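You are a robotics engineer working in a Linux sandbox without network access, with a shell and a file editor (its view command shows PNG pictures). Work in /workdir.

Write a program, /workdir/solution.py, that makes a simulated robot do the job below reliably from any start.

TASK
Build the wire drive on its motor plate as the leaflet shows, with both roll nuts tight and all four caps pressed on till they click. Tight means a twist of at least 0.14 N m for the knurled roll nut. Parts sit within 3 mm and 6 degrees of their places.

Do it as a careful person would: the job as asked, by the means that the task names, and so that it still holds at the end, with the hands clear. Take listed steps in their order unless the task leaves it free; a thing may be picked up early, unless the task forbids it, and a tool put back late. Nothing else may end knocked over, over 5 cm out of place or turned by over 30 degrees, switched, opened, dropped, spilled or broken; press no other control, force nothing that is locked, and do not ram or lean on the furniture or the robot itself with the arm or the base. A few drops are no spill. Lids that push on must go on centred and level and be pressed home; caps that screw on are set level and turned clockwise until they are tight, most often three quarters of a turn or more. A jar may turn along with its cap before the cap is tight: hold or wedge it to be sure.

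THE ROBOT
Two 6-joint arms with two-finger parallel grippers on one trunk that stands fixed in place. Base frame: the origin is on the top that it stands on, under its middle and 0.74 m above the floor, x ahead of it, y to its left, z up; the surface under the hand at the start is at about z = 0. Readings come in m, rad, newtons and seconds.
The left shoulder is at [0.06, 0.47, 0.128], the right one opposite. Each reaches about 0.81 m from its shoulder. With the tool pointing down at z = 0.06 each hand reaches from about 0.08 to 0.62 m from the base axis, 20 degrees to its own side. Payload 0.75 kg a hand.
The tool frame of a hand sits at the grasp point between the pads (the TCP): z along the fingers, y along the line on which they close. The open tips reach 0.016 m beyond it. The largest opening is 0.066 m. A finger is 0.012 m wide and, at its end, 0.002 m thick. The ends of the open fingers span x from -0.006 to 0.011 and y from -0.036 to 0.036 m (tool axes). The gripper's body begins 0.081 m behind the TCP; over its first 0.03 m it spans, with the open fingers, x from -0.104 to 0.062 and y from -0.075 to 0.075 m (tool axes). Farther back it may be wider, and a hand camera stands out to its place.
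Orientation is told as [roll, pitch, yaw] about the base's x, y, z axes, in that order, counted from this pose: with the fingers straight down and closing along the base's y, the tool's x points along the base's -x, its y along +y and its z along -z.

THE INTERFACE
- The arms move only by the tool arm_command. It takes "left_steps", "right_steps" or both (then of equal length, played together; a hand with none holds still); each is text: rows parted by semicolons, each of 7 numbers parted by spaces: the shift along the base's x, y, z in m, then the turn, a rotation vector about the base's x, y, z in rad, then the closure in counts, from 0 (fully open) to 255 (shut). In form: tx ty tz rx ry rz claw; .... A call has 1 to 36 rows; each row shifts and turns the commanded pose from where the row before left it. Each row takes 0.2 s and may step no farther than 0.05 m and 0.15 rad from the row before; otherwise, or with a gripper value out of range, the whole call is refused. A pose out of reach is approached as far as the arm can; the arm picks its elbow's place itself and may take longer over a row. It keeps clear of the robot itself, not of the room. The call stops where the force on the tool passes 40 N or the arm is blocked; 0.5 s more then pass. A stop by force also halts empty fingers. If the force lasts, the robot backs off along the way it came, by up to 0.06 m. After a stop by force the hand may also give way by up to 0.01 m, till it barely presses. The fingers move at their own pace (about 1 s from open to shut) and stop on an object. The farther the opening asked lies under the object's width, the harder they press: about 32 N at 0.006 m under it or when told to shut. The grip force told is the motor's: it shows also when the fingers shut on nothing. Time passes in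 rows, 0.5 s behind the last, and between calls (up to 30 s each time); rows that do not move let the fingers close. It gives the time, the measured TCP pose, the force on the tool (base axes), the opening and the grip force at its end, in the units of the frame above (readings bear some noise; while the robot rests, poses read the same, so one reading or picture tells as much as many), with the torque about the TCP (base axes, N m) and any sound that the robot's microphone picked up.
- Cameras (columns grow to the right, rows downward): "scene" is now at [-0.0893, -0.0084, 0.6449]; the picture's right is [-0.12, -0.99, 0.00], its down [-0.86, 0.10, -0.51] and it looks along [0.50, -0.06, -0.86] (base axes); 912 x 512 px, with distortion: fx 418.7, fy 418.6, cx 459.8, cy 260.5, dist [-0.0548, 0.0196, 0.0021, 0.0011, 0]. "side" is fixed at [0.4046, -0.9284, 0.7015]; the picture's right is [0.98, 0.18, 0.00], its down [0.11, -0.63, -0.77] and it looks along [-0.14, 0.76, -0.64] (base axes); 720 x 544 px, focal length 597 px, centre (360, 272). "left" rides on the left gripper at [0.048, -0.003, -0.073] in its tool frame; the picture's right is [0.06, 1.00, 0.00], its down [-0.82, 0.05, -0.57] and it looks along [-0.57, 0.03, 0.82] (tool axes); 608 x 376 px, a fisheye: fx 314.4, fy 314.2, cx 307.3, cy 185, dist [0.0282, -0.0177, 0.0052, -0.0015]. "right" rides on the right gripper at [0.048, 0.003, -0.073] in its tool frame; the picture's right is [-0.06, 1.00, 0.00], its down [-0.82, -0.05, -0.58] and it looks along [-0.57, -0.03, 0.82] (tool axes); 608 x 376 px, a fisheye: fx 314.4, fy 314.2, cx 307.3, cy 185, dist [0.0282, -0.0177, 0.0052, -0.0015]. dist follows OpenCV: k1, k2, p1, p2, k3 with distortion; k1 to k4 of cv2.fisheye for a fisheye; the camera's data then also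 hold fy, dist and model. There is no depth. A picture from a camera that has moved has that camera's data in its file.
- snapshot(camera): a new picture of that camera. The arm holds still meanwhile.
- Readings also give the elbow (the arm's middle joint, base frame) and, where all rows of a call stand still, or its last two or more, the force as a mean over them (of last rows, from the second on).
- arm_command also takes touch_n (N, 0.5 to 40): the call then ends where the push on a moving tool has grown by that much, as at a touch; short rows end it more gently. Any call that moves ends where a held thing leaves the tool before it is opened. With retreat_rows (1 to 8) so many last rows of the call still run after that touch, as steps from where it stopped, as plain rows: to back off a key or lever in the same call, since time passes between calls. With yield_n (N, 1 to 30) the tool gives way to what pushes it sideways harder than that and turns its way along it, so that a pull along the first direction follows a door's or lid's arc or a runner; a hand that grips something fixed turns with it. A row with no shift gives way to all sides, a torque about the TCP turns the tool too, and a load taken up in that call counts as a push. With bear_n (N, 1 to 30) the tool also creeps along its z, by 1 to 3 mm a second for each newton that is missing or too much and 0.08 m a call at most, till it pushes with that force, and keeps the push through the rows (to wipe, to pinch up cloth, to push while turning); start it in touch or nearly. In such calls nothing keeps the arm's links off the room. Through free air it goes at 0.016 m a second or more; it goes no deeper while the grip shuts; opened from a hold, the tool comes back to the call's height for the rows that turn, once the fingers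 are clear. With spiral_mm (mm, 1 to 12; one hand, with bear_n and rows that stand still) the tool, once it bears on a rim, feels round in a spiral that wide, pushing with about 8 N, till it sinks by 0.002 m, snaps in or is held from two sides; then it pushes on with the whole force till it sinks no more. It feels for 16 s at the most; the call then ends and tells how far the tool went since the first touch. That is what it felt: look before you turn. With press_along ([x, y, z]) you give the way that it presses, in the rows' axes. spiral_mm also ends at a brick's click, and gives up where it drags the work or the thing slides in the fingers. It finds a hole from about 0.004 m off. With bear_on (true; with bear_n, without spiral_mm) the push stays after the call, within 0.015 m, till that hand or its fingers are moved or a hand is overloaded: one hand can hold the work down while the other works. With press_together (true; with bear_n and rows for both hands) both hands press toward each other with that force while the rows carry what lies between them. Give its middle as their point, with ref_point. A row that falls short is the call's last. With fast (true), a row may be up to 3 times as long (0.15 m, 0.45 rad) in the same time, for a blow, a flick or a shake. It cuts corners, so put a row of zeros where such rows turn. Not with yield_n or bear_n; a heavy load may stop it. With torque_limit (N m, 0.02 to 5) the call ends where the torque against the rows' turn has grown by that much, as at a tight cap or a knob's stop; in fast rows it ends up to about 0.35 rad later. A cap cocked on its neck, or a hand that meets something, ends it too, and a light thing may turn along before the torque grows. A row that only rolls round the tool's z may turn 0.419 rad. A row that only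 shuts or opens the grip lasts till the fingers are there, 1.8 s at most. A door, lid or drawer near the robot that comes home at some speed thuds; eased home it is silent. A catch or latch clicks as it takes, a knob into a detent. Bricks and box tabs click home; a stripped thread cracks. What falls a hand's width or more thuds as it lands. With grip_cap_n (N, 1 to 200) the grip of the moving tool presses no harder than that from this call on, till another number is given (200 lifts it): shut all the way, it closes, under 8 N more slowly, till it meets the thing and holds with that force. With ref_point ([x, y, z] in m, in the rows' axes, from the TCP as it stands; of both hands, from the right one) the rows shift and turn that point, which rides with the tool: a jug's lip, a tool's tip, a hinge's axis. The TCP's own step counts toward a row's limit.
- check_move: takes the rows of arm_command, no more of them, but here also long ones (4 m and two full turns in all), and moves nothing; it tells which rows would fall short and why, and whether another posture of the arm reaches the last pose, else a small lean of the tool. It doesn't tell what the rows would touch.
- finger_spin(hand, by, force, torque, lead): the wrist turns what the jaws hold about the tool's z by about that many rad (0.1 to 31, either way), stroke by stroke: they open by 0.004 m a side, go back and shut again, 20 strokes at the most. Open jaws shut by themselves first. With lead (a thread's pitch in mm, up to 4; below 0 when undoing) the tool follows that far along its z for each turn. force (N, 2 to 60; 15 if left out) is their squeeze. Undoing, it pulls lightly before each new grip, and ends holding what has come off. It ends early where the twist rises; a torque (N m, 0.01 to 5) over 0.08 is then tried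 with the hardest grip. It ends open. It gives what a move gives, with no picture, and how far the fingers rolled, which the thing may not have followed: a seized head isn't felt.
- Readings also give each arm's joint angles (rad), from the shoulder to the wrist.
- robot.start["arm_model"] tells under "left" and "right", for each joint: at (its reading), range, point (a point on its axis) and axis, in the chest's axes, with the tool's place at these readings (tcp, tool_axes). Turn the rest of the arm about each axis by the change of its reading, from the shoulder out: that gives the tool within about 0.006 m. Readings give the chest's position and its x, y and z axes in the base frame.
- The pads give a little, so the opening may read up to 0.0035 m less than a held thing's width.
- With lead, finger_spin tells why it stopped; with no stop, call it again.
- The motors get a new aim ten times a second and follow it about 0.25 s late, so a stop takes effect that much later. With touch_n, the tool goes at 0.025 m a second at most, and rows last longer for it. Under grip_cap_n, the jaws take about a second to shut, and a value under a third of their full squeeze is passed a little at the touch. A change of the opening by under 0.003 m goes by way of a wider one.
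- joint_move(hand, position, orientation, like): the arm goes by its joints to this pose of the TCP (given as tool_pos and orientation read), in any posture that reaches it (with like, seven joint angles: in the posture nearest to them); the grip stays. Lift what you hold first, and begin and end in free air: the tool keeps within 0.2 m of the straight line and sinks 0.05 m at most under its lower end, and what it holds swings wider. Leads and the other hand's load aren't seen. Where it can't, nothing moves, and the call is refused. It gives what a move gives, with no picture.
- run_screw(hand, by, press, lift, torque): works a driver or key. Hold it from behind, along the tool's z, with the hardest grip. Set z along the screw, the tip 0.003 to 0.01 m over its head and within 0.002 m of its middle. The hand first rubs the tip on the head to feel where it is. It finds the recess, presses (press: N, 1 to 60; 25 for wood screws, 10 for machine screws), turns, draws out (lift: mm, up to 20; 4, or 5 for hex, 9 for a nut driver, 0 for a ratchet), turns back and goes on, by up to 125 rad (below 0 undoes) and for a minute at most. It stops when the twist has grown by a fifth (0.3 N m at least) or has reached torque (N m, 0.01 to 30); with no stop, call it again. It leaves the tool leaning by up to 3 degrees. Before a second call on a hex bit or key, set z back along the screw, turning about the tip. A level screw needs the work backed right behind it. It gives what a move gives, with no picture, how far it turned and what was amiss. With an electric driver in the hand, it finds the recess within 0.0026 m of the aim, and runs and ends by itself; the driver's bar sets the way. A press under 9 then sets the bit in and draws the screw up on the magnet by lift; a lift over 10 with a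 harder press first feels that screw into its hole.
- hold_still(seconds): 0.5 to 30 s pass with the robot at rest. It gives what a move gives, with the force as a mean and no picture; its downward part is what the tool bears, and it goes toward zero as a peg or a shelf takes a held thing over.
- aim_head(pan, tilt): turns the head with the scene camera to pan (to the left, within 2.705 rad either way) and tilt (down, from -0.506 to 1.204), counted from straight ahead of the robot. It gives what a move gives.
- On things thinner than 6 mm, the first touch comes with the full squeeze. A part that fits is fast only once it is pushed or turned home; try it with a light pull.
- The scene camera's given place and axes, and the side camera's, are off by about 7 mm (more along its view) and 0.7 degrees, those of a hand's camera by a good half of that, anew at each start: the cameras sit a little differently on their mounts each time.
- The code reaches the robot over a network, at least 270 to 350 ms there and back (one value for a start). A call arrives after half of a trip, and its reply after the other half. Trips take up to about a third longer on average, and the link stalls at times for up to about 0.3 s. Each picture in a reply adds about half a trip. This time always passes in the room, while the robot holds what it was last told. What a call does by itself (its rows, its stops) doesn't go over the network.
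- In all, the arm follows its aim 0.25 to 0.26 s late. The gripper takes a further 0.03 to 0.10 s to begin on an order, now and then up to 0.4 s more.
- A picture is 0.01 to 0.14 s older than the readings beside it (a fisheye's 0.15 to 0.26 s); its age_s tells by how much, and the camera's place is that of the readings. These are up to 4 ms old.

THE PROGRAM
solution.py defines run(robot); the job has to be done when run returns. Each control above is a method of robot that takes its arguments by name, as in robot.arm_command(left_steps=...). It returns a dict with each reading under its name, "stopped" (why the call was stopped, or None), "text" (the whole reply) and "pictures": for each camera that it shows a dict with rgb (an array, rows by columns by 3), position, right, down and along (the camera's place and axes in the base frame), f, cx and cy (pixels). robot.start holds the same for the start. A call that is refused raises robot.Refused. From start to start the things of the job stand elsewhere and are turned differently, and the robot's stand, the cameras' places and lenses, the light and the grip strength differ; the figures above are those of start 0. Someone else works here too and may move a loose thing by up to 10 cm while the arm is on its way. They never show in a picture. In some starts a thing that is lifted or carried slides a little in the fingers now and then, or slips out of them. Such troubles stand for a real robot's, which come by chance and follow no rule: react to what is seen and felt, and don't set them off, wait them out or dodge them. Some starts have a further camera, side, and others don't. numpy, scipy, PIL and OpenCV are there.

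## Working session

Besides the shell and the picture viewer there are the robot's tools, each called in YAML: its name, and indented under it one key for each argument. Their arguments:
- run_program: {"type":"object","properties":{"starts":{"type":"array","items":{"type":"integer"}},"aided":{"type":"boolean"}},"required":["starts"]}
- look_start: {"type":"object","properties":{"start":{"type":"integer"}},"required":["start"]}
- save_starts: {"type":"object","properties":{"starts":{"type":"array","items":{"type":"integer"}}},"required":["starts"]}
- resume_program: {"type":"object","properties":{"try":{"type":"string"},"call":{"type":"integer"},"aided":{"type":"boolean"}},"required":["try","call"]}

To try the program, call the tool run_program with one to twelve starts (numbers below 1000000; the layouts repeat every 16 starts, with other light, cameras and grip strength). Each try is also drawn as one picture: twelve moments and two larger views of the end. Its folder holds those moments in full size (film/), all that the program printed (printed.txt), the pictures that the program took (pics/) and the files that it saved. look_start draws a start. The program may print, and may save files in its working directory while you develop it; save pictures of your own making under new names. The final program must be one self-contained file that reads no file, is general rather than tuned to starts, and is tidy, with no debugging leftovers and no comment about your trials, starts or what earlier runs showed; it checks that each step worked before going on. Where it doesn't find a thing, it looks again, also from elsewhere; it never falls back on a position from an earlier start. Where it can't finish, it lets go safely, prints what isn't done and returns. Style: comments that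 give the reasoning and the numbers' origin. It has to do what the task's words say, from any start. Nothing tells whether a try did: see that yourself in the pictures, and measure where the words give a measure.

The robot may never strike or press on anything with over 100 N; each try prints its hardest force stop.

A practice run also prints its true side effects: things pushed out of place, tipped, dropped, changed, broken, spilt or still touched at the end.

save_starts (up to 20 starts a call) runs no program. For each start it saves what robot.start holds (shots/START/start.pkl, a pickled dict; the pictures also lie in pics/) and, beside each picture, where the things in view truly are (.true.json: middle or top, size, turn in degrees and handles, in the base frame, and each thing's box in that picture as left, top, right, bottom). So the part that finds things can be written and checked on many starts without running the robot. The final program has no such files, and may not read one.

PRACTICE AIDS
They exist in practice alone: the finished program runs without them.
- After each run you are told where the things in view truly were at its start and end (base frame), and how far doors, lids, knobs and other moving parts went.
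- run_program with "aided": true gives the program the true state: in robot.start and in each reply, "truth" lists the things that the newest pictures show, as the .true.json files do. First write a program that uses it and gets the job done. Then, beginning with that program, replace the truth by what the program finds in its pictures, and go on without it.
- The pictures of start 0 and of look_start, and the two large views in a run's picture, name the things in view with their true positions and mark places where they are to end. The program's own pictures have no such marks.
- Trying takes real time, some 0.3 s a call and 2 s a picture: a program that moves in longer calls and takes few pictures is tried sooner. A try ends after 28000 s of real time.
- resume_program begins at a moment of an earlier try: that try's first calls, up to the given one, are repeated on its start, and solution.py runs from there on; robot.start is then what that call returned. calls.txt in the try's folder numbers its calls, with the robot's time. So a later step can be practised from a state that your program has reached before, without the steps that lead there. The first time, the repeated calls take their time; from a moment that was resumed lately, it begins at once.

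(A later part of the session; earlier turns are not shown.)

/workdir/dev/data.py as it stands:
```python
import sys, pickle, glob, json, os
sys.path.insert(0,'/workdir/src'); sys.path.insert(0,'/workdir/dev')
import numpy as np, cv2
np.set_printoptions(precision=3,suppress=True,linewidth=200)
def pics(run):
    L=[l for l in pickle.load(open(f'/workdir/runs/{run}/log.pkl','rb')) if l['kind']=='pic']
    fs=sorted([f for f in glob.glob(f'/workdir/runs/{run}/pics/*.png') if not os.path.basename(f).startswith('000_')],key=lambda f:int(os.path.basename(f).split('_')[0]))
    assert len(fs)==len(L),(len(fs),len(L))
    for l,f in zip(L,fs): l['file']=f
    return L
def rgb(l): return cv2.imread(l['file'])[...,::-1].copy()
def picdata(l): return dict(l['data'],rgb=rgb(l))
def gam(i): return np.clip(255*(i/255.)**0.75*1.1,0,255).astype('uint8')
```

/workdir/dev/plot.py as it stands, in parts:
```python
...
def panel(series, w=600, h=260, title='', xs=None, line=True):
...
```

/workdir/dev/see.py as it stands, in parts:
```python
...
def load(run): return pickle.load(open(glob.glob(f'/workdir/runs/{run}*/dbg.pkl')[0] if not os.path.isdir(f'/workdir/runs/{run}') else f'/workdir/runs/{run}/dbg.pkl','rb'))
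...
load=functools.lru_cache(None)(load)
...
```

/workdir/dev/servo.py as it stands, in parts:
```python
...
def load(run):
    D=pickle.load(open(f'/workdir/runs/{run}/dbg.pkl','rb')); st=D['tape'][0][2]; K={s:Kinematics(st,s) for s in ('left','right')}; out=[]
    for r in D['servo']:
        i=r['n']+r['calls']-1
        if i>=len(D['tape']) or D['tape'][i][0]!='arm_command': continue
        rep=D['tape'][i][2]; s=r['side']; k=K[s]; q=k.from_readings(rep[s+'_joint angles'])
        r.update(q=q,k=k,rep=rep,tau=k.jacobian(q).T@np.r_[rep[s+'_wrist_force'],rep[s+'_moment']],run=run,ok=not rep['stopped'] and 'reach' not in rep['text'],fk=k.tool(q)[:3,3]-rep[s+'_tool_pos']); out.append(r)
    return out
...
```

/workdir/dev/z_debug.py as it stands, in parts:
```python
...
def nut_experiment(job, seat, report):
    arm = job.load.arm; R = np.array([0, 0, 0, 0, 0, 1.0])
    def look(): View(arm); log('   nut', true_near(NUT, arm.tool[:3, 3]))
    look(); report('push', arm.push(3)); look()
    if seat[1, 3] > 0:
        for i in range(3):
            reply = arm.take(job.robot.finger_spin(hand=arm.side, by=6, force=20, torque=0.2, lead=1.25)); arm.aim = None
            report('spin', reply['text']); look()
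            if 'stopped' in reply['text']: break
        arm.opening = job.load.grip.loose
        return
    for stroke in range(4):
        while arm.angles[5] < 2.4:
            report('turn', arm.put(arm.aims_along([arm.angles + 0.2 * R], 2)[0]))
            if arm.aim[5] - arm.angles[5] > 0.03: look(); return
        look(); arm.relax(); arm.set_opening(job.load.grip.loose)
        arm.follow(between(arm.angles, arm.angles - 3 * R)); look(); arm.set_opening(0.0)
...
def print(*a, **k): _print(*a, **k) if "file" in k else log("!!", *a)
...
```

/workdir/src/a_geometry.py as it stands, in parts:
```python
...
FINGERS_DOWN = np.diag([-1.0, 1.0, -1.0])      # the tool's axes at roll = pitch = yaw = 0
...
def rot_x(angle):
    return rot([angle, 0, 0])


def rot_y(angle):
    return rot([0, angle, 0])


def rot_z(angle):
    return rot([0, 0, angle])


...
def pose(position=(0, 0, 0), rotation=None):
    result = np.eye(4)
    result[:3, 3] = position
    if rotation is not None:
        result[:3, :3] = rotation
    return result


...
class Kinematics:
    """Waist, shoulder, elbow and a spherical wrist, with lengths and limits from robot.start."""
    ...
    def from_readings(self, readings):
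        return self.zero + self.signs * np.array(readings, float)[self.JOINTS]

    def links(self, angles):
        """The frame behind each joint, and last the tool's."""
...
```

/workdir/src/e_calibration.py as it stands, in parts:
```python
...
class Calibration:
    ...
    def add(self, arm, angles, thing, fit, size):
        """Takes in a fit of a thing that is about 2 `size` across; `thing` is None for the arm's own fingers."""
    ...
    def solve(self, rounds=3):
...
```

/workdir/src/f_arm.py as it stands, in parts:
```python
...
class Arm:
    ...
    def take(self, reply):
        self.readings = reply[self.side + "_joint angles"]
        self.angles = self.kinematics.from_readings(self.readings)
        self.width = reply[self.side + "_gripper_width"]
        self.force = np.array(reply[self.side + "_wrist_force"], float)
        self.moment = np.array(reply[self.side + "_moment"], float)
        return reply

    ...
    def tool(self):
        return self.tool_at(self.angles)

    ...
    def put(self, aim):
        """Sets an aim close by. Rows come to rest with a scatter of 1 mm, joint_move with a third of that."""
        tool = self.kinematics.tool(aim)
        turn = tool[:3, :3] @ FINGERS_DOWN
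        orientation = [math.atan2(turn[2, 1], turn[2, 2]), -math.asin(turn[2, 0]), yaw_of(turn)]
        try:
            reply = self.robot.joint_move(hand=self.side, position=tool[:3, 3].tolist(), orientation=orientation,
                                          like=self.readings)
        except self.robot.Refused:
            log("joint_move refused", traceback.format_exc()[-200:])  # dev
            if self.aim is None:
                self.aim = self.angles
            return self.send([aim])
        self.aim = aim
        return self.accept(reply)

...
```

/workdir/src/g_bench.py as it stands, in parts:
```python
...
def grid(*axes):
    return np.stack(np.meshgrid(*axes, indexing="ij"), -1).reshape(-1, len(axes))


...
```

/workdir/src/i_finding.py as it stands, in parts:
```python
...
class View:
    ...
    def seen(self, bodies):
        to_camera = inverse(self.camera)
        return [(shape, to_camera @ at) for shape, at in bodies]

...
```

```bash
cd /workdir; du -sh runs; df -h . | tail -1; grep -v "survey\|see plate\|see fingers" runs/011_start3/full.txt | cut -c1-170 | sed -n '1,150p'
```

```text
2.0G	runs
/dev/vda        252G  3.5G   78G   5% /
[8] plate 0.71 [ 0.272 -0.002  0.071]
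[8] leaflet 0.83 [ 0.209  0.076 -0.07 ]
[29] calibrated left 7 [ 0.  2.  1. 14. 30. -1. -0.  2.  2. -1.  7. -3.] [20.   3.2  5.   1.4  2.2  4.7  0.1  0.1  0.1  1.   1.3  1.3] [0.2712 0.0023 0.069 ]
[52] calibrated right 7 [ 21.  11.   3. -48.  24. -85.   2.  -8.   1.  -0.  -3.  -2.] [2.3 2.7 4.2 1.4 2.1 4.  0.2 0.1 0.1 1.  1.4 1.3] [ 0.268  -0.0002  0.069 ]
[52] checkpoint -1
[166] checkpoint 0
[166] ## motor pinion [0.129 0.27 ] left cost 0.7 lean 0 final t=332 real=500 cpu=17
[169]     see motor pinion 0.68 319 [-2.4  4.9 -0.5 -1.4  0.2 -0. ]
[174]     see motor pinion 0.73 304 [ 0.6  0.3  0.3 -5.4  2.2 -2.6]
[176]   at grip [ 0.2  0.5 -0.3]
[177]   gripped 15.6 off [ 0.3  0.3  1.1 -0.4  1.1  3.4] [-0.2  1.9  4.1]
[181]     see held motor pinion 0.63 222 [ 0.1 -0.3  0.3  0.5  0.4 -2.7]
[184]     see held motor pinion 0.68 214 [ 0.   0.3  0.1 -2.   0.4 64.8]
[187]     see held motor pinion 0.68 216 [-0.  -0.1  0.  -2.7  0.6  1.2]
[187]   over [-0.64 -0.91 -1.61] enc [-0.08 -0.67 -1.3 ] bias [0. 0. 0.]
[190]     see held motor pinion 0.68 216 [-0.  -0.   0.  -1.8  0.7 -0.6]
[190]   over [ 0.23  0.38 -1.51] enc [ 0.5   0.77 -1.31] bias [0.5 0.7 1.3]
[197]   lower [21.2 19.1 15.8 11.8  9.2  4.8  1.7 -1.5] [ 0.6 -1.3  5.4]
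[203]    TRUE [0.241, 0.0, 0.084] [0.072, 0.096] yaw 0.0 tilt 0 off [ 6.  0. -0.]
[203] checkpoint 1
[203] ## drive gear [ 0.402 -0.112] right cost 1.0 lean 0 final t=376 real=575 cpu=19
[209]     see drive gear 0.65 500 [-5.2 -4.5 -2.1  0.9  5.6  5.3]
[214]     see drive gear 0.67 420 [-1.4 -0.7 -2.3 -4.9  6.4  1.2]
[216]   at grip [ 1.  -0.9 -0.5]
[218]   at grip [-0.2  1.5  1. ]
[220]   at grip [-0.4  0.2 -0.4]
[221]   gripped 19.5 off [-0.2 -0.2  1.2  5.   2.8  5.8] [1.6 2.  6.9]
[225]     see held drive gear 0.65 385 [-1.  -0.6 -0.6 -2.7  4.   5.1]
[228]     see held drive gear 0.64 384 [-0.2 -0.1 -0.3 -1.5  0.6 -1.4]
[231]     see held drive gear 0.60 386 [-0.   0.  -0.1  0.  -0.4 -1.9]
[231]   over [ 1.01  0.29 -2.53] enc [ 0.29  0.6  -2.14] bias [0. 0. 0.]
[234]     see held drive gear 0.61 385 [-0.  -0.  -0.1  0.1 -0.3  0.6]
[234]   over [ 0.1  -0.07 -0.17] enc [ 0.21 -0.35  0.58] bias [-0.8 -0.2  2. ]
[244]   lower [31.1 28.1 23.6 20.1 17.1 12.7  9.3  6.3  2.5 -1.1 -0.1] [2.3 4.1 9.2]
[250]    TRUE [0.255, -0.04, 0.083] [0.072, 0.094] yaw -135.0 tilt 0 off [ 6.  0. -0.]
[250] checkpoint 2
[250] ## drive gear [0.351 0.158] left cost 0.7 lean 0 final t=439 real=657 cpu=21
[255]     see drive gear 0.61 466 [-4.  -4.2 -0.2 -0.9 -3.  -5.7]
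[260]     see drive gear 0.60 407 [-0.3 -0.2 -0.6 -1.  -3.3 -1.1]
[262]   at grip [-0.  -0.4  0.4]
[263]   gripped 19.2 off [-0.3 -0.9  1.4 -5.9  4.   2.7] [-1.4  1.2  5.6]
[267]     see held drive gear 0.55 363 [ 0.7 -0.7  0.5 -2.6 -1.5 -2.7]
[270]     see held drive gear 0.54 368 [-0.2  0.1  0.3  1.3  0.6  1.2]
[273]     see held drive gear 0.54 370 [ 0.  -0.   0.3 -1.5 -2.1 -1.7]
[273]   over [-0.37 -0.54 -2.26] enc [-0.29 -0.26 -1.65] bias [0. 0. 0.]
[276]     see held drive gear 0.54 367 [-0.   0.   0.2 -1.7 -2.2  0.5]
[276]     true held [5. 0. 2.] tilt 0
[276]   over [ 0.35 -0.2  -0.23] enc [0.52 0.33 0.05] bias [0.3 0.4 1.8]
[286]   lower [30.5 27.9 23.6 20.6 17.1 13.   9.5  6.1  2.6 -0.9 -0.9] [ 1.2 -2.5  6.3]
[292]    TRUE [0.255, 0.04, 0.083] [0.072, 0.094] yaw -31.0 tilt 0 off [ 6.  1. -0.]
[292] checkpoint 3
[292] ## feed roll [ 0.139 -0.045] right cost 3.1 lean 0 final t=488 real=718 cpu=23
[298]     see feed roll 0.90 151 [-5.6  5.8 -0.8  0.   0.9 -0. ]
[303]     see feed roll 0.80 132 [-0.4 -0.2 -0.2  1.2  3.1 -0.1]
[305]   at grip [0.8 1.  0.4]
[307]   at grip [ 0.4 -0.4 -0.1]
[308]   gripped 38.6 off [0.  0.5 0.6 3.8 2.5 0.2] [0.3 3.  7.1]
[312]     see held feed roll 0.71 132 [-0.3  0.3  0.4  2.9  2.4  0. ]
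[315]     see held feed roll 0.64 132 [-0.  -0.1  0.1  0.5  1.   0. ]
[318]     see held feed roll 0.71 132 [0.1 0.1 0.2 2.  1.8 0. ]
[318]   over [ 1.01 -0.04 -0.83] enc [ 0.99 -0.13 -0.95] bias [0. 0. 0.]
[321]     see held feed roll 0.71 132 [ 0.1 -0.   0.1  0.4  0.1  0. ]
[321]   over [ 0.5  -0.1  -0.89] enc [-0.18 -0.21 -0.39] bias [-0.8  0.   0.7]
[324]     see held feed roll 0.71 132 [ 0.  -0.   0.  -0.3 -0.6  0. ]
[324]   over [0.08 0.53 0.39] enc [-0.16  0.57  0.77] bias [-1.2  0.1  1.4]
[327]     see held feed roll 0.70 132 [ 0.  -0.   0.  -0.5 -0.8  0. ]
[327]   over [-0.36  0.12 -0.16] enc [-0.41  0.42  0.2 ] bias [-1.3 -0.3  1.1]
[332]   lower [15.2 11.2  8.5  4.3  1.1 -0.7] [0.9 4.2 8. ]
[338]    TRUE [0.255, -0.04, 0.088] [0.082, 0.094] yaw -59.0 tilt 0 off [6. 1. 0.]
[338] checkpoint 4
[338] ## feed roll [0.48  0.481] left cost 2.4 lean 0 final t=550 real=767 cpu=25
[343]     see feed roll 0.70 149 [-2.3  2.9 -2.3  2.   3.   0. ]
[348]     see feed roll 0.62 132 [ 0.3  0.1 -1.3  6.6  2.8 -0. ]
[350]   at grip [ 0.7 -0.6 -0.2]
[351]   gripped 39.1 off [ 0.6 -0.7  1.2 -1.   2.6  2.8] [-1.3  0.6  4.8]
[355]     see held feed roll 0.55 131 [ 0.8 -1.6  0.   1.9  2.  -0. ]
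[358]     see held feed roll 0.61 131 [ 0.  -0.1  0.3 -5.3 -2.6 -0. ]
[361]     see held feed roll 0.72 131 [ 0.   0.2  0.2 -2.4 -1.2 -0. ]
[361]   over [-0.59 -0.49 -1.53] enc [-0.41 -0.36 -1.64] bias [0. 0. 0.]
[364]     see held feed roll 0.72 131 [ 0.   0.   0.1 -0.4  0.1  0. ]
[364]   over [ 0.36 -0.45  0.13] enc [ 0.17 -0.47  0.81] bias [0.5 0.4 1.2]
[367]     see held feed roll 0.72 131 [-0.   0.   0.1  0.1  0.1  0. ]
[367]   over [-0.35 -0.   -0.69] enc [-0.83  0.03  0.02] bias [0.2 0.8 1.1]
[370]     see held feed roll 0.72 131 [-0.   0.   0.   0.6  0.5  0. ]
[370]   over [ 0.46 -0.12  0.44] enc [0.5  0.18 0.93] bias [0.5 0.8 1.7]
[376]   lower [15.9 12.1  8.9  4.6  2.  -0.6 -0.6] [ 3.5 -4.6 10.2]
[382]    TRUE [0.255, 0.041, 0.088] [0.082, 0.094] yaw -5.0 tilt 0 off [6. 2. 0.]
[382] checkpoint 5
[382] ## roll nut [0.216 0.252] left cost 1.6 lean 0 final t=602 real=818 cpu=26
[385]     see roll nut 0.80 55 [-4.4  1.8 -0.6 -1.1  0.5  0. ]
[390]     see roll nut 0.76 55 [ 0.   0.  -0.9 -0.2 -0.   0. ]
[392]   at grip [ 0.6 -0.   0.2]
[394]   at grip [-0.4 -0.4 -0.3]
[396]   at grip [ 0.2  0.2 -0.1]
[397]   gripped 25.8 off [ 1.1  0.2  1.2 -3.2  1.5 -0.5] [ 3.4 -2.8  5.4]
[401]     see held roll nut 0.56 55 [ 0.1 -1.7  0.1 -0.2  0.1  0. ]
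[404]     see held roll nut 0.57 55 [ 0.1 -0.2 -0.  -0.1  0.2  0. ]
[404]     true held [6. 1. 3.] tilt 0
[407]     see held roll nut 0.55 55 [-0.1  0.2  0.1 -0.7 -0.   0. ]
[407]     true held [6. 1. 3.] tilt 0
[407]   over [-0.85 -0.61 -2.5 ] enc [-1.04 -0.37 -2.83] bias [0. 0. 0.]
[410]     see held roll nut 0.60 55 [-0.   0.   0.1 -0.6  0.   0. ]
[410]     true held [6. 1. 4.] tilt 0
[410]   over [-0.15 -0.49  2.22] enc [ 0.16 -0.01  1.42] bias [0.7 0.5 2. ]
[413]     see held roll nut 0.57 55 [-0.   0.1  0.1 -0.9 -0.   0. ]
[413]     true held [6. 1. 3.] tilt 0
[413]   over [ 0.17  0.37 -2.22] enc [-0.26  0.4  -2.58] bias [0.8 0.9 0.2]
[416]     see held roll nut 0.55 55 [ 0.   0.   0.  -0.5  0.   0. ]
[416]   over [ 0.41 -0.36  5.71] enc [ 0.41 -0.2   5.73] bias [0.7 0.6 2. ]
[421]   lower [15.7  8.8  3.7  3.2  3.5  2.9] [  6.3 -16.4   8.6]
[422]    nut {'name': 'knurled roll nut', 'centre': [0.255, -0.04, 0.108], 'size': [0.027, 0.027, 0.015], 'yaw': 14.0, 'tilt': 0, 'foot_top_z': [0.1, 0.115]}
[423]    push [-0.5 -0.6  3.4] [  4.  -12.   14.8] [ 0.35  0.2  -0.03] 25.8 roll 0.10 lag 0 
[424]    nut {'name': 'knurled roll nut', 'centre': [0.255, -0.04, 0.108], 'size': [0.027, 0.027, 0.015], 'yaw': 14.0, 'tilt': 0, 'foot_top_z': [0.1, 0.115]}
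[425]    turn [-0.8 -0.4  3.1] [ 1.2 -3.4  9.9] [0.1  0.16 0.03] 25.8 roll 0.29 lag 11 
[426]    turn [ 0.4 -0.2  3.1] [ 4.2 -8.8 11.2] [0.24 0.31 0.04] 25.8 roll 0.48 lag 11 
[427]    turn [ 0.1 -0.3  3.1] [ 1.4 -1.7  8.6] [0.29 0.31 0.05] 25.8 roll 0.67 lag 13 
[428]    turn [-0.1 -0.1  3.1] [ 1.7 -4.7  9.2] [0.27 0.39 0.05] 25.8 roll 0.87 lag 12 
[429]    turn [-0.3 -0.3  3.1] [ 2.4 -7.5 10.9] [0.31 0.33 0.07] 25.8 roll 1.06 lag 13 
[430]    turn [ 0.6 -0.4  3.1] [  4.2 -10.2  11.6] [0.37 0.43 0.02] 25.8 roll 1.25 lag 8 
[431]    turn [ 0.5 -0.1  2.5] [ 1.9 -4.2  9.4] [0.42 0.28 0.03] 25.8 roll 1.44 lag 11 
[432]    turn [0.5 0.  2.5] [-0.1 -2.3  9.4] [0.35 0.18 0.01] 25.8 roll 1.64 lag 9 
[433]    turn [ 0.6 -0.6  3. ] [  4.9 -14.7  13.6] [0.48 0.29 0.03] 25.8 roll 1.83 lag 11 
[434]    turn [-0.4 -0.6  3. ] [ 0.5 -1.   8.3] [0.39 0.16 0.08] 25.8 roll 2.02 lag 11 
[435]    turn [-0.3 -0.8  3. ] [ 2.9 -7.6 10.9] [0.36 0.15 0.04] 25.3 roll 2.21 lag 9 
[436]    turn [-0.1 -0.5  2.4] [0.1 0.1 6.6] [0.23 0.16 0.04] 25.3 roll 2.41 lag 9 
[437]    nut {'name': 'knurled roll nut', 'centre': [0.255, -0.04, 0.107], 'size': [0.027, 0.027, 0.015], 'yaw': -120.0, 'tilt': 0, 'foot_top_z': [0.1, 0.115]}
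[442]    nut {'name': 'knurled roll nut', 'centre': [0.255, -0.04, 0.107], 'size': [0.027, 0.027, 0.015], 'yaw': -106.0, 'tilt': 0, 'foot_top_z': [0.1, 0.115]}
[444]    turn [ 2.2 -3.8  2. ] [ 0.9 -2.8  8.8] [0.3  0.16 0.03] 25.3 roll -0.40 lag 11 
[445]    turn [ 0.3 -4.1  2. ] [ 0.7 -0.3  8. ] [0.29 0.11 0.06] 25.2 roll -0.20 lag 11 
[446]    turn [ 0.  -4.1  2. ] [ 3.  -7.8 11.4] [0.33 0.24 0.05] 25.2 roll -0.01 lag 9 
[447]    turn [-0.5 -4.4  2. ] [ 0.9 -1.1  9. ] [0.2  0.17 0.04] 25.2 roll 0.18 lag 13 
[448]    turn [-0.8 -4.4  2. ] [ 0.9 -2.4  9.3] [-0.01  0.1   0.03] 25.2 roll 0.37 lag 8 
[449]    turn [-1.6 -4.1  2. ] [ 0.8 -4.7 10.7] [0.06 0.23 0.04] 25.2 roll 0.57 lag 11 
[450]    turn [-2.4 -3.5  1.4] [-0.7  2.9  7.7] [-0.04  0.03  0.05] 25.2 roll 0.76 lag 11 
[451]    turn [-2.7 -2.9  1.4] [ 2.1 -4.3 11.8] [0.03 0.1  0.03] 25.2 roll 0.95 lag 13 
[452]    turn [-3.  -2.2  1.3] [-0.2 -1.9 11. ] [-0.07  0.16  0.07] 25.2 roll 1.14 lag 9 
[453]    turn [-3.1 -1.5  1.3] [-0.3  0.3  8.5] [-0.1   0.06  0.04] 25.2 roll 1.33 lag 14 
[454]    turn [-3.3 -1.   1.3] [-1.5  4.8  8.3] [-0.13  0.14  0.08] 25.2 roll 1.52 lag 13 
[455]    turn [-3.3 -0.2  1.3] [-2.9  5.3  6.5] [-0.16  0.01  0.06] 25.2 roll 1.71 lag 11 
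[456]    turn [-3.3  0.6  1.3] [-2.6  6.8  6. ] [-0.21  0.01  0.04] 25.2 roll 1.91 lag 11 
[457]    turn [-3.3  1.5  1.3] [-2.3  6.4  7.2] [-0.28  0.06  0.03] 25.2 roll 2.10 lag 9 
[458]    turn [-2.7  1.8  1.3] [-1.3  0.7  7.6] [-0.19  0.06  0.03] 25.2 roll 2.29 lag 13 
[459]    turn [-2.6  2.5  1.3] [ 0.  -0.2  9.6] [-0.18  0.12  0.02] 25.2 roll 2.48 lag 9 
[460]    nut {'name': 'knurled roll nut', 'centre': [0.255, -0.04, 0.107], 'size': [0.027, 0.027, 0.015], 'yaw': 74.0, 'tilt': 0, 'foot_top_z': [0.099, 0.114]}
[465]    nut {'name': 'knurled roll nut', 'centre': [0.255, -0.04, 0.107], 'size': [0.027, 0.027, 0.015], 'yaw': 74.0, 'tilt': 0, 'foot_top_z': [0.099, 0.114]}
[467]    turn [-0.4 -0.1  2.5] [ 1.4 -1.9  9.9] [-0.09  0.11  0.06] 25.5 roll -0.32 lag 9 
[468]    turn [-0.2 -0.1  2.5] [-1.8  4.3  6.7] [-0.17 -0.21  0.02] 25.5 roll -0.12 lag 6 
[469]    turn [-0.5 -0.2  2.5] [ 0.7 -0.4  9.4] [0.14 0.19 0.02] 25.5 roll 0.07 lag 11 
[470]    turn [-0.4 -0.1  2.5] [ 3.5 -7.  11.1] [0.28 0.3  0.06] 25.5 roll 0.26 lag 13 
[471]    turn [-0.6 -0.5  2.5] [  4.6 -10.   12.9] [0.29 0.31 0.05] 25.5 roll 0.45 lag 12 
```

```bash
cd /workdir; for s in 1 3 4 5; do echo "== $s"; grep -h "!!\|DROP\|~ \|refused\|Error" runs/011_start$s/full.txt | sed 's/^\[[0-9]*\] *//' | cut -c1-190 | sed 's/row [0-9]*/row N/; s/[0-9]* N/X N/g' | uniq -c | head -24; grep "   nut" runs/011_start$s/full.txt | sed "s/{'name': 'knurled roll nut', 'centre'://; s/'size': [^]]*],//" | awk '{printf "%s %s %s %s | ", $1,$5,$7,$9}'; echo; grep "turn" runs/011_start$s/full.txt | tail -2; done
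```

```text
== 1
      5 !! Setback: no roll nut
      1 ~ arm_command heard: snap
      5 !! Setback: no pivot cap
     10 !! Setback: no roll cap
      1 ~ arm_command stopped in rowX N (left hand): the held thing left the tool; the commanded pose is now the measured one
      1 !! Setback: the left arm stopped: stopped in rowX N (left hand): the held thing left the tool; the commanded pose is now the measured one
      1 DROP from [ 0.28  -0.017  0.172] {'name': 'spring tensioner', 'centre': [0.231, -0.001, 0.011], 'size': [0.022, 0.066, 0.022], 'yaw': 43.0, 'tilt': 135, 'foot_top_z': [-0.005, 0.027]}
      5 !! Setback: no spring tensioner
[445] 0.108], -133.0, 2, | [447] 0.108], -133.0, 2, | [461] 0.107], 81.0, 2, | [466] 0.105], 90.0, 30, | [483] 0.104], -81.0, 15, | [488]    | [505]    | [510]    | [528]    | [533]    | 
[526]    turn [  0.4 -10.1  -6.6] [ 1.5 -1.1  7.8] [-0.12 -0.07  0.06] 0.2 roll 2.36 lag 9 
[527]    turn [ -0.4 -10.7  -6.5] [-0.7  2.8  7.8] [-0.22 -0.11  0.05] 0.2 roll 2.55 lag 17 
== 3
      5 !! Setback: no roll nut
      1 ~ arm_command heard: snap
      1 ~ joint_move heard: pop
      1 ~ arm_command heard: snap
      5 !! Setback: no pivot cap
      1 ~ arm_command left hand out of reach, approached as far as the arm can: rowX N (row 1: the arm would meet the robot's body; short by 0.01 m and 0.0 rad)
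      1 !! Setback: the left arm stopped: out of reach
      1 ~ arm_command left hand out of reach, approached as far as the arm can: rowX N (row 1: the arm would meet the robot's body; short by 0.008 m and 0.0 rad)
      1 !! Setback: the left arm stopped: out of reach
      1 ~ arm_command left hand out of reach, approached as far as the arm can: rowX N (row 1: the arm would meet the robot's body; short by 0.01 m and 0.0 rad)
      1 !! Setback: the left arm stopped: out of reach
      1 ~ arm_command left hand out of reach, approached as far as the arm can: rowX N (row 1: the arm would meet the robot's body; short by 0.01 m and 0.0 rad)
      1 !! Setback: the left arm stopped: out of reach
      1 ~ arm_command left hand out of reach, approached as far as the arm can: rowX N (row 1: the arm would meet the robot's body; short by 0.011 m and 0.0 rad)
      1 !! Setback: the left arm stopped: out of reach
     10 !! Setback: no roll cap
[422] 0.108], 14.0, 0, | [424] 0.108], 14.0, 0, | [437] 0.107], -120.0, 0, | [442] 0.107], -106.0, 0, | [460] 0.107], 74.0, 0, | [465] 0.107], 74.0, 0, | [483] 0.106], -106.0, 0, | [488] 0.106], -106.0, 0, | [505] 0.106], 86.0, 0, | [510] 0.106], 86.0, 0, | 
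[503]    turn [-2.   1.4  1.4] [-0.7  1.2  6.7] [-0.27  0.1   0.07] 25.8 roll 2.28 lag 12 
[504]    turn [-1.8  1.7  1.4] [-4.2  8.7  4.7] [-0.31  0.05  0.05] 25.8 roll 2.48 lag 8 
== 4
      5 !! Setback: no roll nut
      1 ~ joint_move stopped (left hand): the force on the tool passed its limit at X N (the readings are from after the stop); the commanded pose is now the measured one
      1 !! Setback: the left arm stopped: stopped (left hand): the force on the tool passed its limit at X N (the readings are from after the stop); the commanded pose is now the measured one
      1 ~ arm_command heard: snap
      1 ~ joint_move heard: pop
      1 ~ arm_command heard: snap
      5 !! Setback: no pivot cap
      1 joint_move refused  67, in call
      1 joint_move refused  67, in call
      1 ~ arm_command right hand out of reach, approached as far as the arm can: rowX N (row 1: the arm would meet the robot's body; short by 0.005 m and 0.017 rad)
      1 !! Setback: the right arm stopped: out of reach
      1 joint_move refused  67, in call
      1 ~ arm_command right hand out of reach, approached as far as the arm can: rowX N (row 1: the arm would meet the robot's body; short by 0.004 m and 0.0 rad)
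      1 !! Setback: the right arm stopped: out of reach
      1 joint_move refused  67, in call
      1 ~ arm_command right hand out of reach, approached as far as the arm can: rowX N (row 1: the arm would meet the robot's body; short by 0.004 m and 0.0 rad)
      1 !! Setback: the right arm stopped: out of reach
      1 joint_move refused  67, in call
      1 ~ arm_command right hand out of reach, approached as far as the arm can: rowX N (row 1: the arm would meet the robot's body; short by 0.004 m and 0.0 rad)
[565] 0.108], -37.0, 0, | [567] 0.108], -37.0, 0, | [581] 0.107], 178.0, 0, | [586] 0.107], 177.0, 0, | [603] 0.107], 12.0, 0, | [608] 0.107], 12.0, 0, | [626] 0.106], -165.0, 0, | [631] 0.106], -165.0, 0, | [648] 0.106], 27.0, 0, | [653] 0.106], 27.0, 0, | 
== 5
      1 ~ arm_command stopped in rowX N (left hand): the force on the tool passed its limit at X N (the readings are from after the stop); the commanded pose is now the measured one
      1 !! Setback: the left arm stopped: stopped in rowX N (left hand): the force on the tool passed its limit at X N (the readings are from after the stop); the commanded pose is now the measured
      1 ~ arm_command stopped in rowX N (right hand): the force on the tool passed its limit at X N (the readings are from after the stop); the commanded pose is now the measured one
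      1 !! Setback: the right arm stopped: stopped in rowX N (right hand): the force on the tool passed its limit at X N (the readings are from after the stop); the commanded pose is now the measur
      2 !! Setback: the fingers didn't close on the motor pinion
      1 ~ arm_command stopped in rowX N (left hand): the force on the tool passed its limit at X N (the readings are from after the stop); the commanded pose is now the measured one
      1 !! Setback: the left arm stopped: stopped in rowX N (left hand): the force on the tool passed its limit at X N (the readings are from after the stop); the commanded pose is now the measured 
      1 ~ arm_command stopped in rowX N (right hand): the held thing left the tool; the commanded pose is now the measured one
      1 !! Setback: the right arm stopped: stopped in rowX N (right hand): the held thing left the tool; the commanded pose is now the measured one
      1 DROP from [0.094 0.091 0.173] {'name': 'drive gear', 'centre': [0.082, 0.116, 0.011], 'size': [0.056, 0.055, 0.022], 'yaw': 170.0, 'tilt': 0, 'foot_top_z': [0.0, 0.022]}
      1 ~ arm_command stopped in rowX N (left hand): the force on the tool passed its limit at X N (the readings are from after the stop); the commanded pose is now the measured one
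      1 !! Setback: the left arm stopped: stopped in rowX N (left hand): the force on the tool passed its limit at X N (the readings are from after the stop); the commanded pose is now the measured
      1 ~ arm_command stopped in rowX N (right hand): the force on the tool passed its limit at X N (the readings are from after the stop); the commanded pose is now the measured one
      1 !! Setback: the right arm stopped: stopped in rowX N (right hand): the force on the tool passed its limit at X N (the readings are from after the stop); the commanded pose is now the measur
      1 ~ arm_command stopped in rowX N (right hand): the force on the tool passed its limit at X N (the readings are from after the stop); the commanded pose is now the measured one
      1 !! Setback: the right arm stopped: stopped in rowX N (right hand): the force on the tool passed its limit at X N (the readings are from after the stop); the commanded pose is now the measur
      1 !! Setback: no roll nut
      1 ~ arm_command stopped in rowX N (left hand): the force on the tool passed its limit at X N (the readings are from after the stop); the commanded pose is now the measured one
      1 !! Setback: the left arm stopped: stopped in rowX N (left hand): the force on the tool passed its limit at X N (the readings are from after the stop); the commanded pose is now the measured
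      1 ~ arm_command stopped in rowX N (right hand): the force on the tool passed its limit at X N (the readings are from after the stop); the commanded pose is now the measured one
      1 !! Setback: the right arm stopped: stopped in rowX N (right hand): the force on the tool passed its limit at X N (the readings are from after the stop); the commanded pose is now the measur
      1 ~ arm_command stopped in rowX N (right hand): the force on the tool passed its limit at X N (the readings are from after the stop); the commanded pose is now the measured one
      1 !! Setback: the right arm stopped: stopped in rowX N (right hand): the force on the tool passed its limit at X N (the readings are from after the stop); the commanded pose is now the measur
      1 !! Setback: no roll nut
[521] 0.108], -6.0, 0, | [523] 0.108], -6.0, 0, | [537] 0.107], -149.0, 0, | [542] 0.107], -149.0, 0, | [560] 0.107], 32.0, 0, | [565] 0.107], 31.0, 0, | [582] 0.106], -136.0, 0, | [587] 0.106], -137.0, 0, | [605] 0.106], 44.0, 0, | [610] 0.106], 44.0, 0, | 
[603]    turn [ 2.5 -1.6  0.3] [ 0.9  3.4 11.2] [0.   0.04 0.13] 26.1 roll 2.38 lag 11 
[604]    turn [ 1.7 -1.8  0.3] [ 0.5  3.2 11.5] [ 0.01 -0.01  0.11] 26.1 roll 2.58 lag 9 
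```

```bash
cd /workdir/dev; cat > stops.py <<'E'
from see import *
import re
for run in sys.argv[1:]:
    T=load(run)['tape']; seen=set()
    for n,(name,kw,r) in enumerate(T):
        if isinstance(r,str):
            key=r[:60]; 
            if key not in seen: print(run,n,name,np.round(kw.get('position'),3),np.round(kw.get('orientation'),2),r[:200])
            seen.add(key); continue
        st=r.get('stopped') or ('reach' in r['text'] and 'reach')
        if st and 'left the tool' not in st and name!='finger_spin':
            s=kw.get('hand') or list(kw)[0].split('_')[0]; key=(s,tuple(np.round(np.array(r[s+'_tool_pos'])/0.03)))
            if key not in seen: print(run,n,name,s,re.sub(r'\(.*?\)|; the comm.*|the force on the tool passed its limit','',st),r[s+'_tool_pos'],r[s+'_joint angles'],r[s+'_wrist_force'])
            seen.add(key)
E
python3 stops.py 011_start5 011_start4 011_start3 | head -40; grep -h -B9 -A5 "pop" ../runs/011_start3/full.txt | cut -c1-150; grep leaflet ../runs/011_start5/full.txt
```

```text
011_start5 95 arm_command left stopped in row 10 :  at 57 N  [0.5705, 0.4333, 0.1744] [0.061, 0.654, 0.0, 0.771, 0.028, 1.791, -1.108] [6.5, -2.8, 9.2]
011_start5 121 arm_command right stopped in row 18 :  at 40 N  [0.5603, -0.5824, 0.1915] [-0.232, 0.618, 0.0, 0.773, 0.031, 1.773, -1.145] [12.2, -3.8, 4.3]
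011_start5 201 arm_command left stopped in row 1 :  at 40 N  [0.3727, 0.234, 0.0267] [0.642, 0.309, 0.0, 1.862, 0.01, 0.988, 0.129] [-0.3, 1.0, -0.1]
011_start5 698 arm_command right stopped in row 12 :  at 40 N  [0.5619, -0.5194, 0.1854] [-0.11, 0.579, 0.0, 0.862, 0.026, 1.737, -1.243] [0.7, 0.0, 3.0]
011_start5 719 arm_command right stopped in row 36 :  at 40 N  [0.5621, -0.4179, 0.1951] [0.093, 0.59, 0.0, 0.812, 0.03, 1.777, -0.977] [12.2, 1.2, 7.5]
011_start5 845 arm_command right stopped in row 36 :  at 44 N  [0.5619, -0.4167, 0.1941] [0.096, 0.599, 0.0, 0.799, 0.023, 1.792, -0.939] [12.7, 1.4, 8.9]
011_start5 1610 joint_move left stopped :  at 46 N  [0.1972, 0.236, 0.0164] [1.033, 0.023, 0.0, 2.327, 0.014, 0.838, 0.068] [-1.6, 3.5, 1.3]
011_start5 2111 arm_command right stopped in row 17 :  at 49 N  [0.5606, -0.4778, 0.1961] [-0.023, 0.583, 0.0, 0.82, 0.019, 1.789, 1.201] [14.1, -1.6, 9.3]
011_start5 2169 arm_command left stopped in row 9 :  at 40 N  [0.5688, 0.4354, 0.1706] [0.065, 0.623, 0.0, 0.838, 0.01, 1.74, -1.115] [-3.3, 0.4, -1.9]
011_start4 1483 joint_move left stopped :  at 40 N  [0.3867, -0.0253, 0.1092] [0.967, 0.63, 0.0, 1.075, 0.072, 1.073, -0.197] [7.6, -10.9, 5.7]
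011_start4 2255 joint_move [0.083 0.062 0.031] [-0.04 -0.02  1.96] it found no way there; nothing moved
011_start4 2259 arm_command right reach [0.0827, 0.0597, 0.0298] [1.538, 0.709, 0.0, 1.157, -0.028, 1.26, -0.415] [0.0, 2.2, 4.1]
011_start3 2062 arm_command left reach [0.1807, 0.3716, 0.0471] [0.67, -0.518, 0.0, 2.697, 0.014, 0.932, -0.637] [0.7, 0.9, 5.2]
[1384]     see plate 0.65 856 [ 0.   0.1 -0.4 -0.7  0.6 -0.9]
[1384]   over [-0.31 -0.04 -2.89] enc [-0.27  0.14 -3.35] bias [0.2 1.8 0.7]
[1387]   lower [ 7.7  5.6  2.4 -0.6] [ 2.3 -5.2  3.8]
[1388]       ~ arm_command heard: snap
[1388]    push 3 [ 0.3  0.5 -1.4] [ 2.8 -5.4  8.9] [ 0.2   0.17 -0.01] 15.8 roll -0.31 lag 0 heard: snap
[1389]    push 6 [ 0.3  0.5 -1.8] [ 3.3 -6.1 14.7] [0.44 0.14 0.01] 15.7 roll -0.31 lag -2 
[1390]    push 10 [ 0.  -0.1 -2.5] [  4.5 -10.7  20.3] [0.35 0.14 0.  ] 15.7 roll -0.31 lag 0 
[1391]    push 15 [-0.4 -0.3 -4.9] [-3.3  5.1 15.3] [-0.19 -0.31 -0.05] 15.7 roll -0.30 lag -5 
[1392]    push 22 [-0.4 -0.3 -4.9] [  5.2 -10.5  30.6] [0.23 0.23 0.02] 15.7 roll -0.30 lag 0 
[1393]       ~ joint_move heard: pop
[1394]       ~ arm_command heard: snap
[1398]    TRUE [0.335, -0.02, 0.101] [0.094, 0.107] yaw -87.0 tilt 0 off [5. 1. 0.]
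[1398] checkpoint 13
[1403] survey right 259.0 2940
[1406] survey right 257.0 2683
[8] leaflet 0.83 [ 0.21   0.044 -0.068]
```

```bash
cd /workdir/dev; cat > servo7.py <<'E'
from see import *
from j_job import *
np.set_printoptions(precision=1)
ims=[];A=[]
for run in sys.argv[1:]:
    D=load(run); T=D['tape']; st=T[0][2]
    for s in ('left','right'):
        K=Kinematics(st,s); o=[]
        Q=lambda n:K.from_readings(T[n][2][s+'_joint angles'])
        def AIM(n): a=T[n][1]['orientation']; return K.solve(pose(T[n][1]['position'],rot_z(a[2])@rot_y(a[1])@rot_x(a[0])@FINGERS_DOWN))
        for r in D['servo']:
            n=r['n']
            if r['side']!=s or T[n][0]!='joint_move' or T[n-1][0]!='joint_move': continue
            q=r['q']; w=K.links(q)[4][:3,3]-K.shoulder; e=K.links(q)[2][:3,3]-K.shoulder; out=rot_z(-q[0])
            d=out@(K.tool(q)-K.tool(r['want']))[:3,3]
            o.append(np.r_[(out@w)[0],(out@(w-e))[0],q[2],(q-r['want'])*1e3,(Q(n-1)-r['run_up'])*1e3,d*1e3,(q-AIM(n))*1e3,(q-Q(n-1))*1e3])
        o=np.array(o)
        if len(o): print(run,s,len(o),'err',np.median(o[:,3:9],0),'sd',o[:,3:9].std(0),'up',np.median(o[:,9:15],0),'xyz',np.median(o[:,15:18],0),o[:,15:18].std(0)); A.append(o)
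for j,x in ((19,0),(20,1),(22,0),(18,0),(25,0),(17,0)): ims.append(plot.panel([np.clip(o[:,j],-30,30) for o in A],500,300,'col %d vs %d'%(j,x),[o[:,x] for o in A],False))
plot.grid(ims,3,'/workdir/tmp/a.png')
E
python3 servo7.py 011_start1 011_start3 011_start4 011_start5; grep -h calibrated ../runs/011_start5/full.txt;  sed -n '/^\[190\]/,/^\[202\]/p' ../runs/011_start5/full.txt | head -8;  grep "^\[14[78]" ../runs/011_start4/full.txt | cut -c1-150
```

```text
011_start1 left 60 err [-0.3  1.   1.3  0.3 -3.9  0.4] sd [1.6 1.8 2.8 2.8 3.  4. ] up [ 0.1  2.4 -0.2  0.3 -0.6 -1.3] xyz [ 0.2  0.1 -1.1] [0.6 0.4 0.9]
011_start1 right 10 err [-0.3  2.5  0.9 -0.1 -2.1  1.2] sd [1.7 2.6 3.5 2.4 3.3 2.2] up [ 0.5  3.4 -1.2 -1.7 -2.1 -2.1] xyz [ 0.1 -0.2 -1.2] [0.6 0.5 1. ]
011_start3 left 42 err [-1.1  1.6  0.4  0.7 -2.   2.8] sd [1.7 2.5 4.5 3.  4.  3.2] up [ 0.2  2.4  1.3  0.2 -2.3 -1.5] xyz [ 0.5 -0.4 -0.9] [0.5 0.6 1.4]
011_start3 right 38 err [-0.9  1.3  0.  -0.5 -2.4  2.9] sd [1.7 2.  2.6 2.2 3.1 4. ] up [ 1.5  3.1  1.2  0.  -0.2 -0.1] xyz [ 0.7 -0.6 -0.5] [0.6 0.8 1.1]
011_start4 left 65 err [-0.4  1.2 -0.7  1.2 -4.9  1. ] sd [2.1 3.9 5.  2.6 6.3 3.7] up [ 0.5  3.1 -1.   0.1 -3.7 -0.3] xyz [ 0.6  0.  -0.3] [1.5 1.  2.7]
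011_start4 right 43 err [ 0.3  2.  -0.  -1.4 -0.7  0. ] sd [1.5 2.  2.8 2.2 4.8 2.9] up [-0.5  3.6 -0.9 -0.2  1.8 -2. ] xyz [ 0.2 -0.1 -0.6] [0.7 0.5 0.8]
011_start5 left 88 err [ 0.3 -2.5 -3.7  0.   5.2  1.6] sd [2.1 9.4 5.2 3.2 7.8 5.2] up [-0.2  0.2 -1.5  0.5  2.  -1.1] xyz [ 0.6 -0.1  2. ] [1.1 0.8 4.2]
011_start5 right 52 err [-0.9 -0.2 -0.1 -0.2 -0.5  0.9] sd [2.1 1.9 2.7 2.4 3.9 3.5] up [ 1.7  1.   0.6 -1.4 -0.1 -0.3] xyz [ 0.1 -0.4 -0.1] [0.5 0.5 0.7]
[29] calibrated left 7 [  0. -11.  -2.   8. -32. -40.   5.  -3.   2.  -1. -11.   7.] [20.   5.4  8.8  3.5  4.   7.9  0.3  0.2  0.3  1.6  2.3  2.3] [ 0.1842 -0.1507  0.069 ]
[52] calibrated right 7 [ -2.   6.   6. -28. -36. -38.   0.  -1.  -7.  -2.   1.   4.] [4.  2.5 2.9 1.2 1.5 4.  0.2 0.1 0.1 1.  1.4 1.3] [ 0.1838 -0.1534  0.069 ]
[148] survey right 19.0 104
[1471]     see held orange pressure arm 0.28 203 [  1.1  -0.9   0.5   4.7  -9.2 -30.7]
[1471]     true held [6. 6. 1.] tilt 7
[1471]     see plate 0.64 1095 [ 0.6  0.2 -0.4 -1.5 -0.8 -0.2]
[1471]   over [-0.56 -1.13  2.74] enc [-0.04 -0.85  2.36] bias [-3.2  3.5 -4.7]
[1476]   lower [22.7 19.6 15.1 12.3 10.3  9. ] [ 5.5 -7.7 11.6]
[1479]     see held orange pressure arm 0.27 215 [  1.4  -2.    1.1   4.4  -6.2 -20.2]
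[1479]     true held [6. 4. 7.] tilt 2
[1479]     see plate 0.59 1019 [ 0.4  0.7 -0.5  4.9 -2.7  0.9]
[1479]   over [ 1.44 -1.68 -0.76] enc [ 1.76 -1.03 -0.96] bias [-2.7  4.4 -6.9]
[1482]     see held orange pressure arm 0.25 216 [  1.4  -2.1   1.1   5.   -4.8 -17.9]
[1482]     true held [7. 4. 9.] tilt 3
[1482]     see plate 0.58 1006 [-0.1  0.7 -1.3  5.2 -2.3  1.9]
[1482]   over [ 1.48 -1.71 -1.91] enc [ 1.32 -1.01 -2.99] bias [-3.9  5.7 -6.3]
[1483]       ~ joint_move stopped (left hand): the force on the tool passed its limit at 40 N (the readings are from after the stop); the commanded po
[1483] !! Setback: the left arm stopped: stopped (left hand): the force on the tool passed its limit at 40 N (the readings are from after the stop); t
```

```bash
cd /workdir/dev; cat > summ.py <<'E'
import sys,re,glob
for pat in sys.argv[1:]:
  for d in sorted(glob.glob(f'/workdir/runs/{pat}*')):
    txt=open(d+'/full.txt').read(); o=[]
    for blk in re.split(r'\n(?=\[\d+\] ##)',txt)[1:]:
        h=blk.split('\n')[0]; n,name=re.match(r'\[(\d+)\] ## ([a-z ]+)',h).groups()
        held=[float(x) for x in re.findall(r'see held [a-z ]+ (\d\.\d+)',blk)]
        lows=[l.split()[-1] for l in re.findall(r'lower \[([^\]]*)\]',blk)]
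        o.append('%s:%s%s g%d o%d h%.2f L%s%s'%(n,''.join(w[:3] for w in name.split()),'' if 'final' in h else '>',blk.count('at grip'),blk.count('  over'),min(held or [0]),','.join(lows),'!'*blk.count('!!')))
    print(d.split('/')[-1],' | '.join(o))
E
python3 summ.py 011
```

```text
011_start1 176:motpin g1 o1 h0.64 L0.2 | 210:drigea> g1 o0 h0.56 L-1.8 | 236:drigea g1 o1 h0.48 L-0.7 | 274:drigea g3 o1 h0.45 L-1.3 | 314:feerol> g1 o0 h0.62 L-1. | 340:feerol g1 o2 h0.66 L-1. | 378:feerol g1 o1 h0.58 L-0.6 | 410:rolnut g2 o4 h0.35 L7.6!!!!! | 1170:outgui g2 o7 h0.53 L2.8,2.7,2.5,2.4,-0.1 | 1231:midgui g3 o3 h0.50 L10.6,10.5,1.3 | 1276:inlgui g3 o1 h0.53 L1.8 | 1311:yelprearm> g3 o0 h0.73 L-0.6 | 1342:yelprearm g1 o2 h0.49 L25.6,-0.7 | 1385:oraprearm g3 o4 h0.64 L0.5 | 1437:pivcap g1 o1 h0.56 L0.7!!!!! | 2103:prerol> g1 o0 h0.77 L-0.9 | 2130:prerol g2 o1 h0.72 L-1.3 | 2168:prerol g1 o1 h0.72 L0.2!!!!!!!!!! | 3462:sprten g3 o0 h0.71 L! | 3486:sprten g1 o1 h0.47 L-0.1!!!!!
011_start3 166:motpin g1 o2 h0.63 L-1.5 | 203:drigea g3 o2 h0.60 L-0.1 | 250:drigea g1 o2 h0.54 L-0.9 | 292:feerol g2 o4 h0.64 L-0.7 | 338:feerol g1 o4 h0.55 L-0.6 | 382:rolnut g3 o4 h0.55 L2.9!!!!! | 1106:outgui g1 o2 h0.72 L-0.2 | 1142:midgui g2 o8 h0.59 L9.4,8.9,8.8,8.6,9.1,0.1 | 1208:inlgui g1 o2 h0.71 L-1.7 | 1245:yelprearm g3 o9 h0.71 L25.8,2.3,5.1,-0.4 | 1315:oraprearm g1 o2 h0.73 L-0.4 | 1358:pivcap g2 o2 h0.66 L-0.6!!!!! | 1989:prerol g2 o9 h0.78 L11.6,18.1,5.,-1.4 | 2056:prerol g0 o0 h0.00 L! | 2062:prerol g0 o0 h0.00 L! | 2069:prerol g0 o0 h0.00 L! | 2076:prerol g0 o0 h0.00 L! | 2083:prerol g0 o0 h0.00 L!!!!!!!!!!! | 3273:sprten g1 o1 h0.86 L-1.4 | 3307:sprten g1 o2 h0.72 L-0.3
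011_start4 172:motpin g1 o6 h0.62 L12.6,4.,0.7 | 225:drigea> g3 o0 h0.59 L-2.1 | 257:drigea g1 o1 h0.45 L-0.9 | 293:drigea g1 o2 h0.49 L5.8,-0.3 | 336:feerol g1 o15 h0.52 L11.3,11.4,11.3,10.8,-0.4 | 421:feerol g1 o16 h0.65 L11.9,3.9,11.2,11.2,-1. | 510:rolnut> g3 o0 h0.57 L-2.2 | 539:rolnut g1 o1 h0.29 L6.7!!!!! | 1237:outgui g1 o3 h0.59 L5.1,5.2,-2.2 | 1280:midgui g1 o2 h0.52 L-2.1 | 1314:inlgui g1 o1 h0.68 L-2.6 | 1348:yelprearm g2 o2 h0.59 L-1.4 | 1393:oraprearm g3 o16 h0.24 L24.3,23.7,22.3,23.6,17.3,9.,-2.2! | 1497:oraprearm g3 o3 h0.66 L0.1 | 1545:pivcap> g1 o0 h0.68 L-0.8 | 1570:pivcap g2 o2 h0.55 L0.2!!!!! | 2212:prerol g1 o1 h0.64 L-1.2 | 2248:prerol g0 o0 h0.00 L! | 2259:prerol g0 o0 h0.00 L! | 2268:prerol g0 o0 h0.00 L! | 2277:prerol g0 o0 h0.00 L! | 2286:prerol g0 o0 h0.00 L!!!!!!!!!!! | 3453:sprten g1 o1 h0.70 L-0.6 | 3487:sprten g3 o1 h0.64 L-0.5
011_start5 153:motpin> g3 o0 h0.00 L! | 170:motpin> g3 o0 h0.00 L! | 186:motpin> g3 o0 h0.00 L! | 201:motpin> g3 o0 h0.32 L0.3 | 231:motpin g3 o1 h0.69 L-0.8 | 272:drigea g1 o1 h0.52 L0.1 | 308:drigea g3 o0 h0.45 L! | 332:drigea g2 o3 h0.49 L-1. | 377:feerol g1 o4 h0.66 L-1.5 | 418:feerol g1 o3 h0.57 L-1.9 | 456:rolnut> g3 o0 h0.24 L-0.4 | 487:rolnut g3 o2 h0.43 L3.7!!!!!!!!!!!!!!!!!!!! | 1245:outgui g1 o2 h0.65 L-1.7 | 1282:midgui g1 o1 h0.69 L-0.3 | 1314:inlgui g1 o33 h0.37 L14.2,16.7,14.3,13.9,13.5,13.5,14.2,13.5,13.7,11.2,13.7,13.6,16.9,12.6,2.2! | 1478:inlgui g3 o1 h0.77 L-1.3 | 1515:yelprearm g1 o1 h0.77 L-0.6 | 1552:oraprearm g2 o2 h0.73 L-1.1 | 1594:pivcap> g2 o0 h0.00 L! | 1610:pivcap> g2 o0 h0.00 L! | 1625:pivcap> g2 o0 h0.00 L! | 1640:pivcap> g2 o0 h0.00 L! | 1655:pivcap> g2 o0 h0.00 L! | 1670:pivcap> g2 o0 h0.00 L! | 1685:pivcap> g2 o0 h0.00 L! | 1700:pivcap> g2 o0 h0.00 L! | 1715:pivcap> g2 o0 h0.00 L!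 | 1730:pivcap> g2 o0 h0.00 L! | 1745:prerol g3 o1 h0.78 L0.2 | 1787:prerol> g3 o0 h0.85 L-0.4 | 1818:prerol g1 o2 h0.73 L-0.8!!!!!!!!!!!!!!!!!!!!!!!!!!!!!!!!!!!!!!! | 3133:sprten g1 o1 h0.66 L-0.5 | 3167:sprten g3 o9 h0.29 L5.3,2.7,1.4
```

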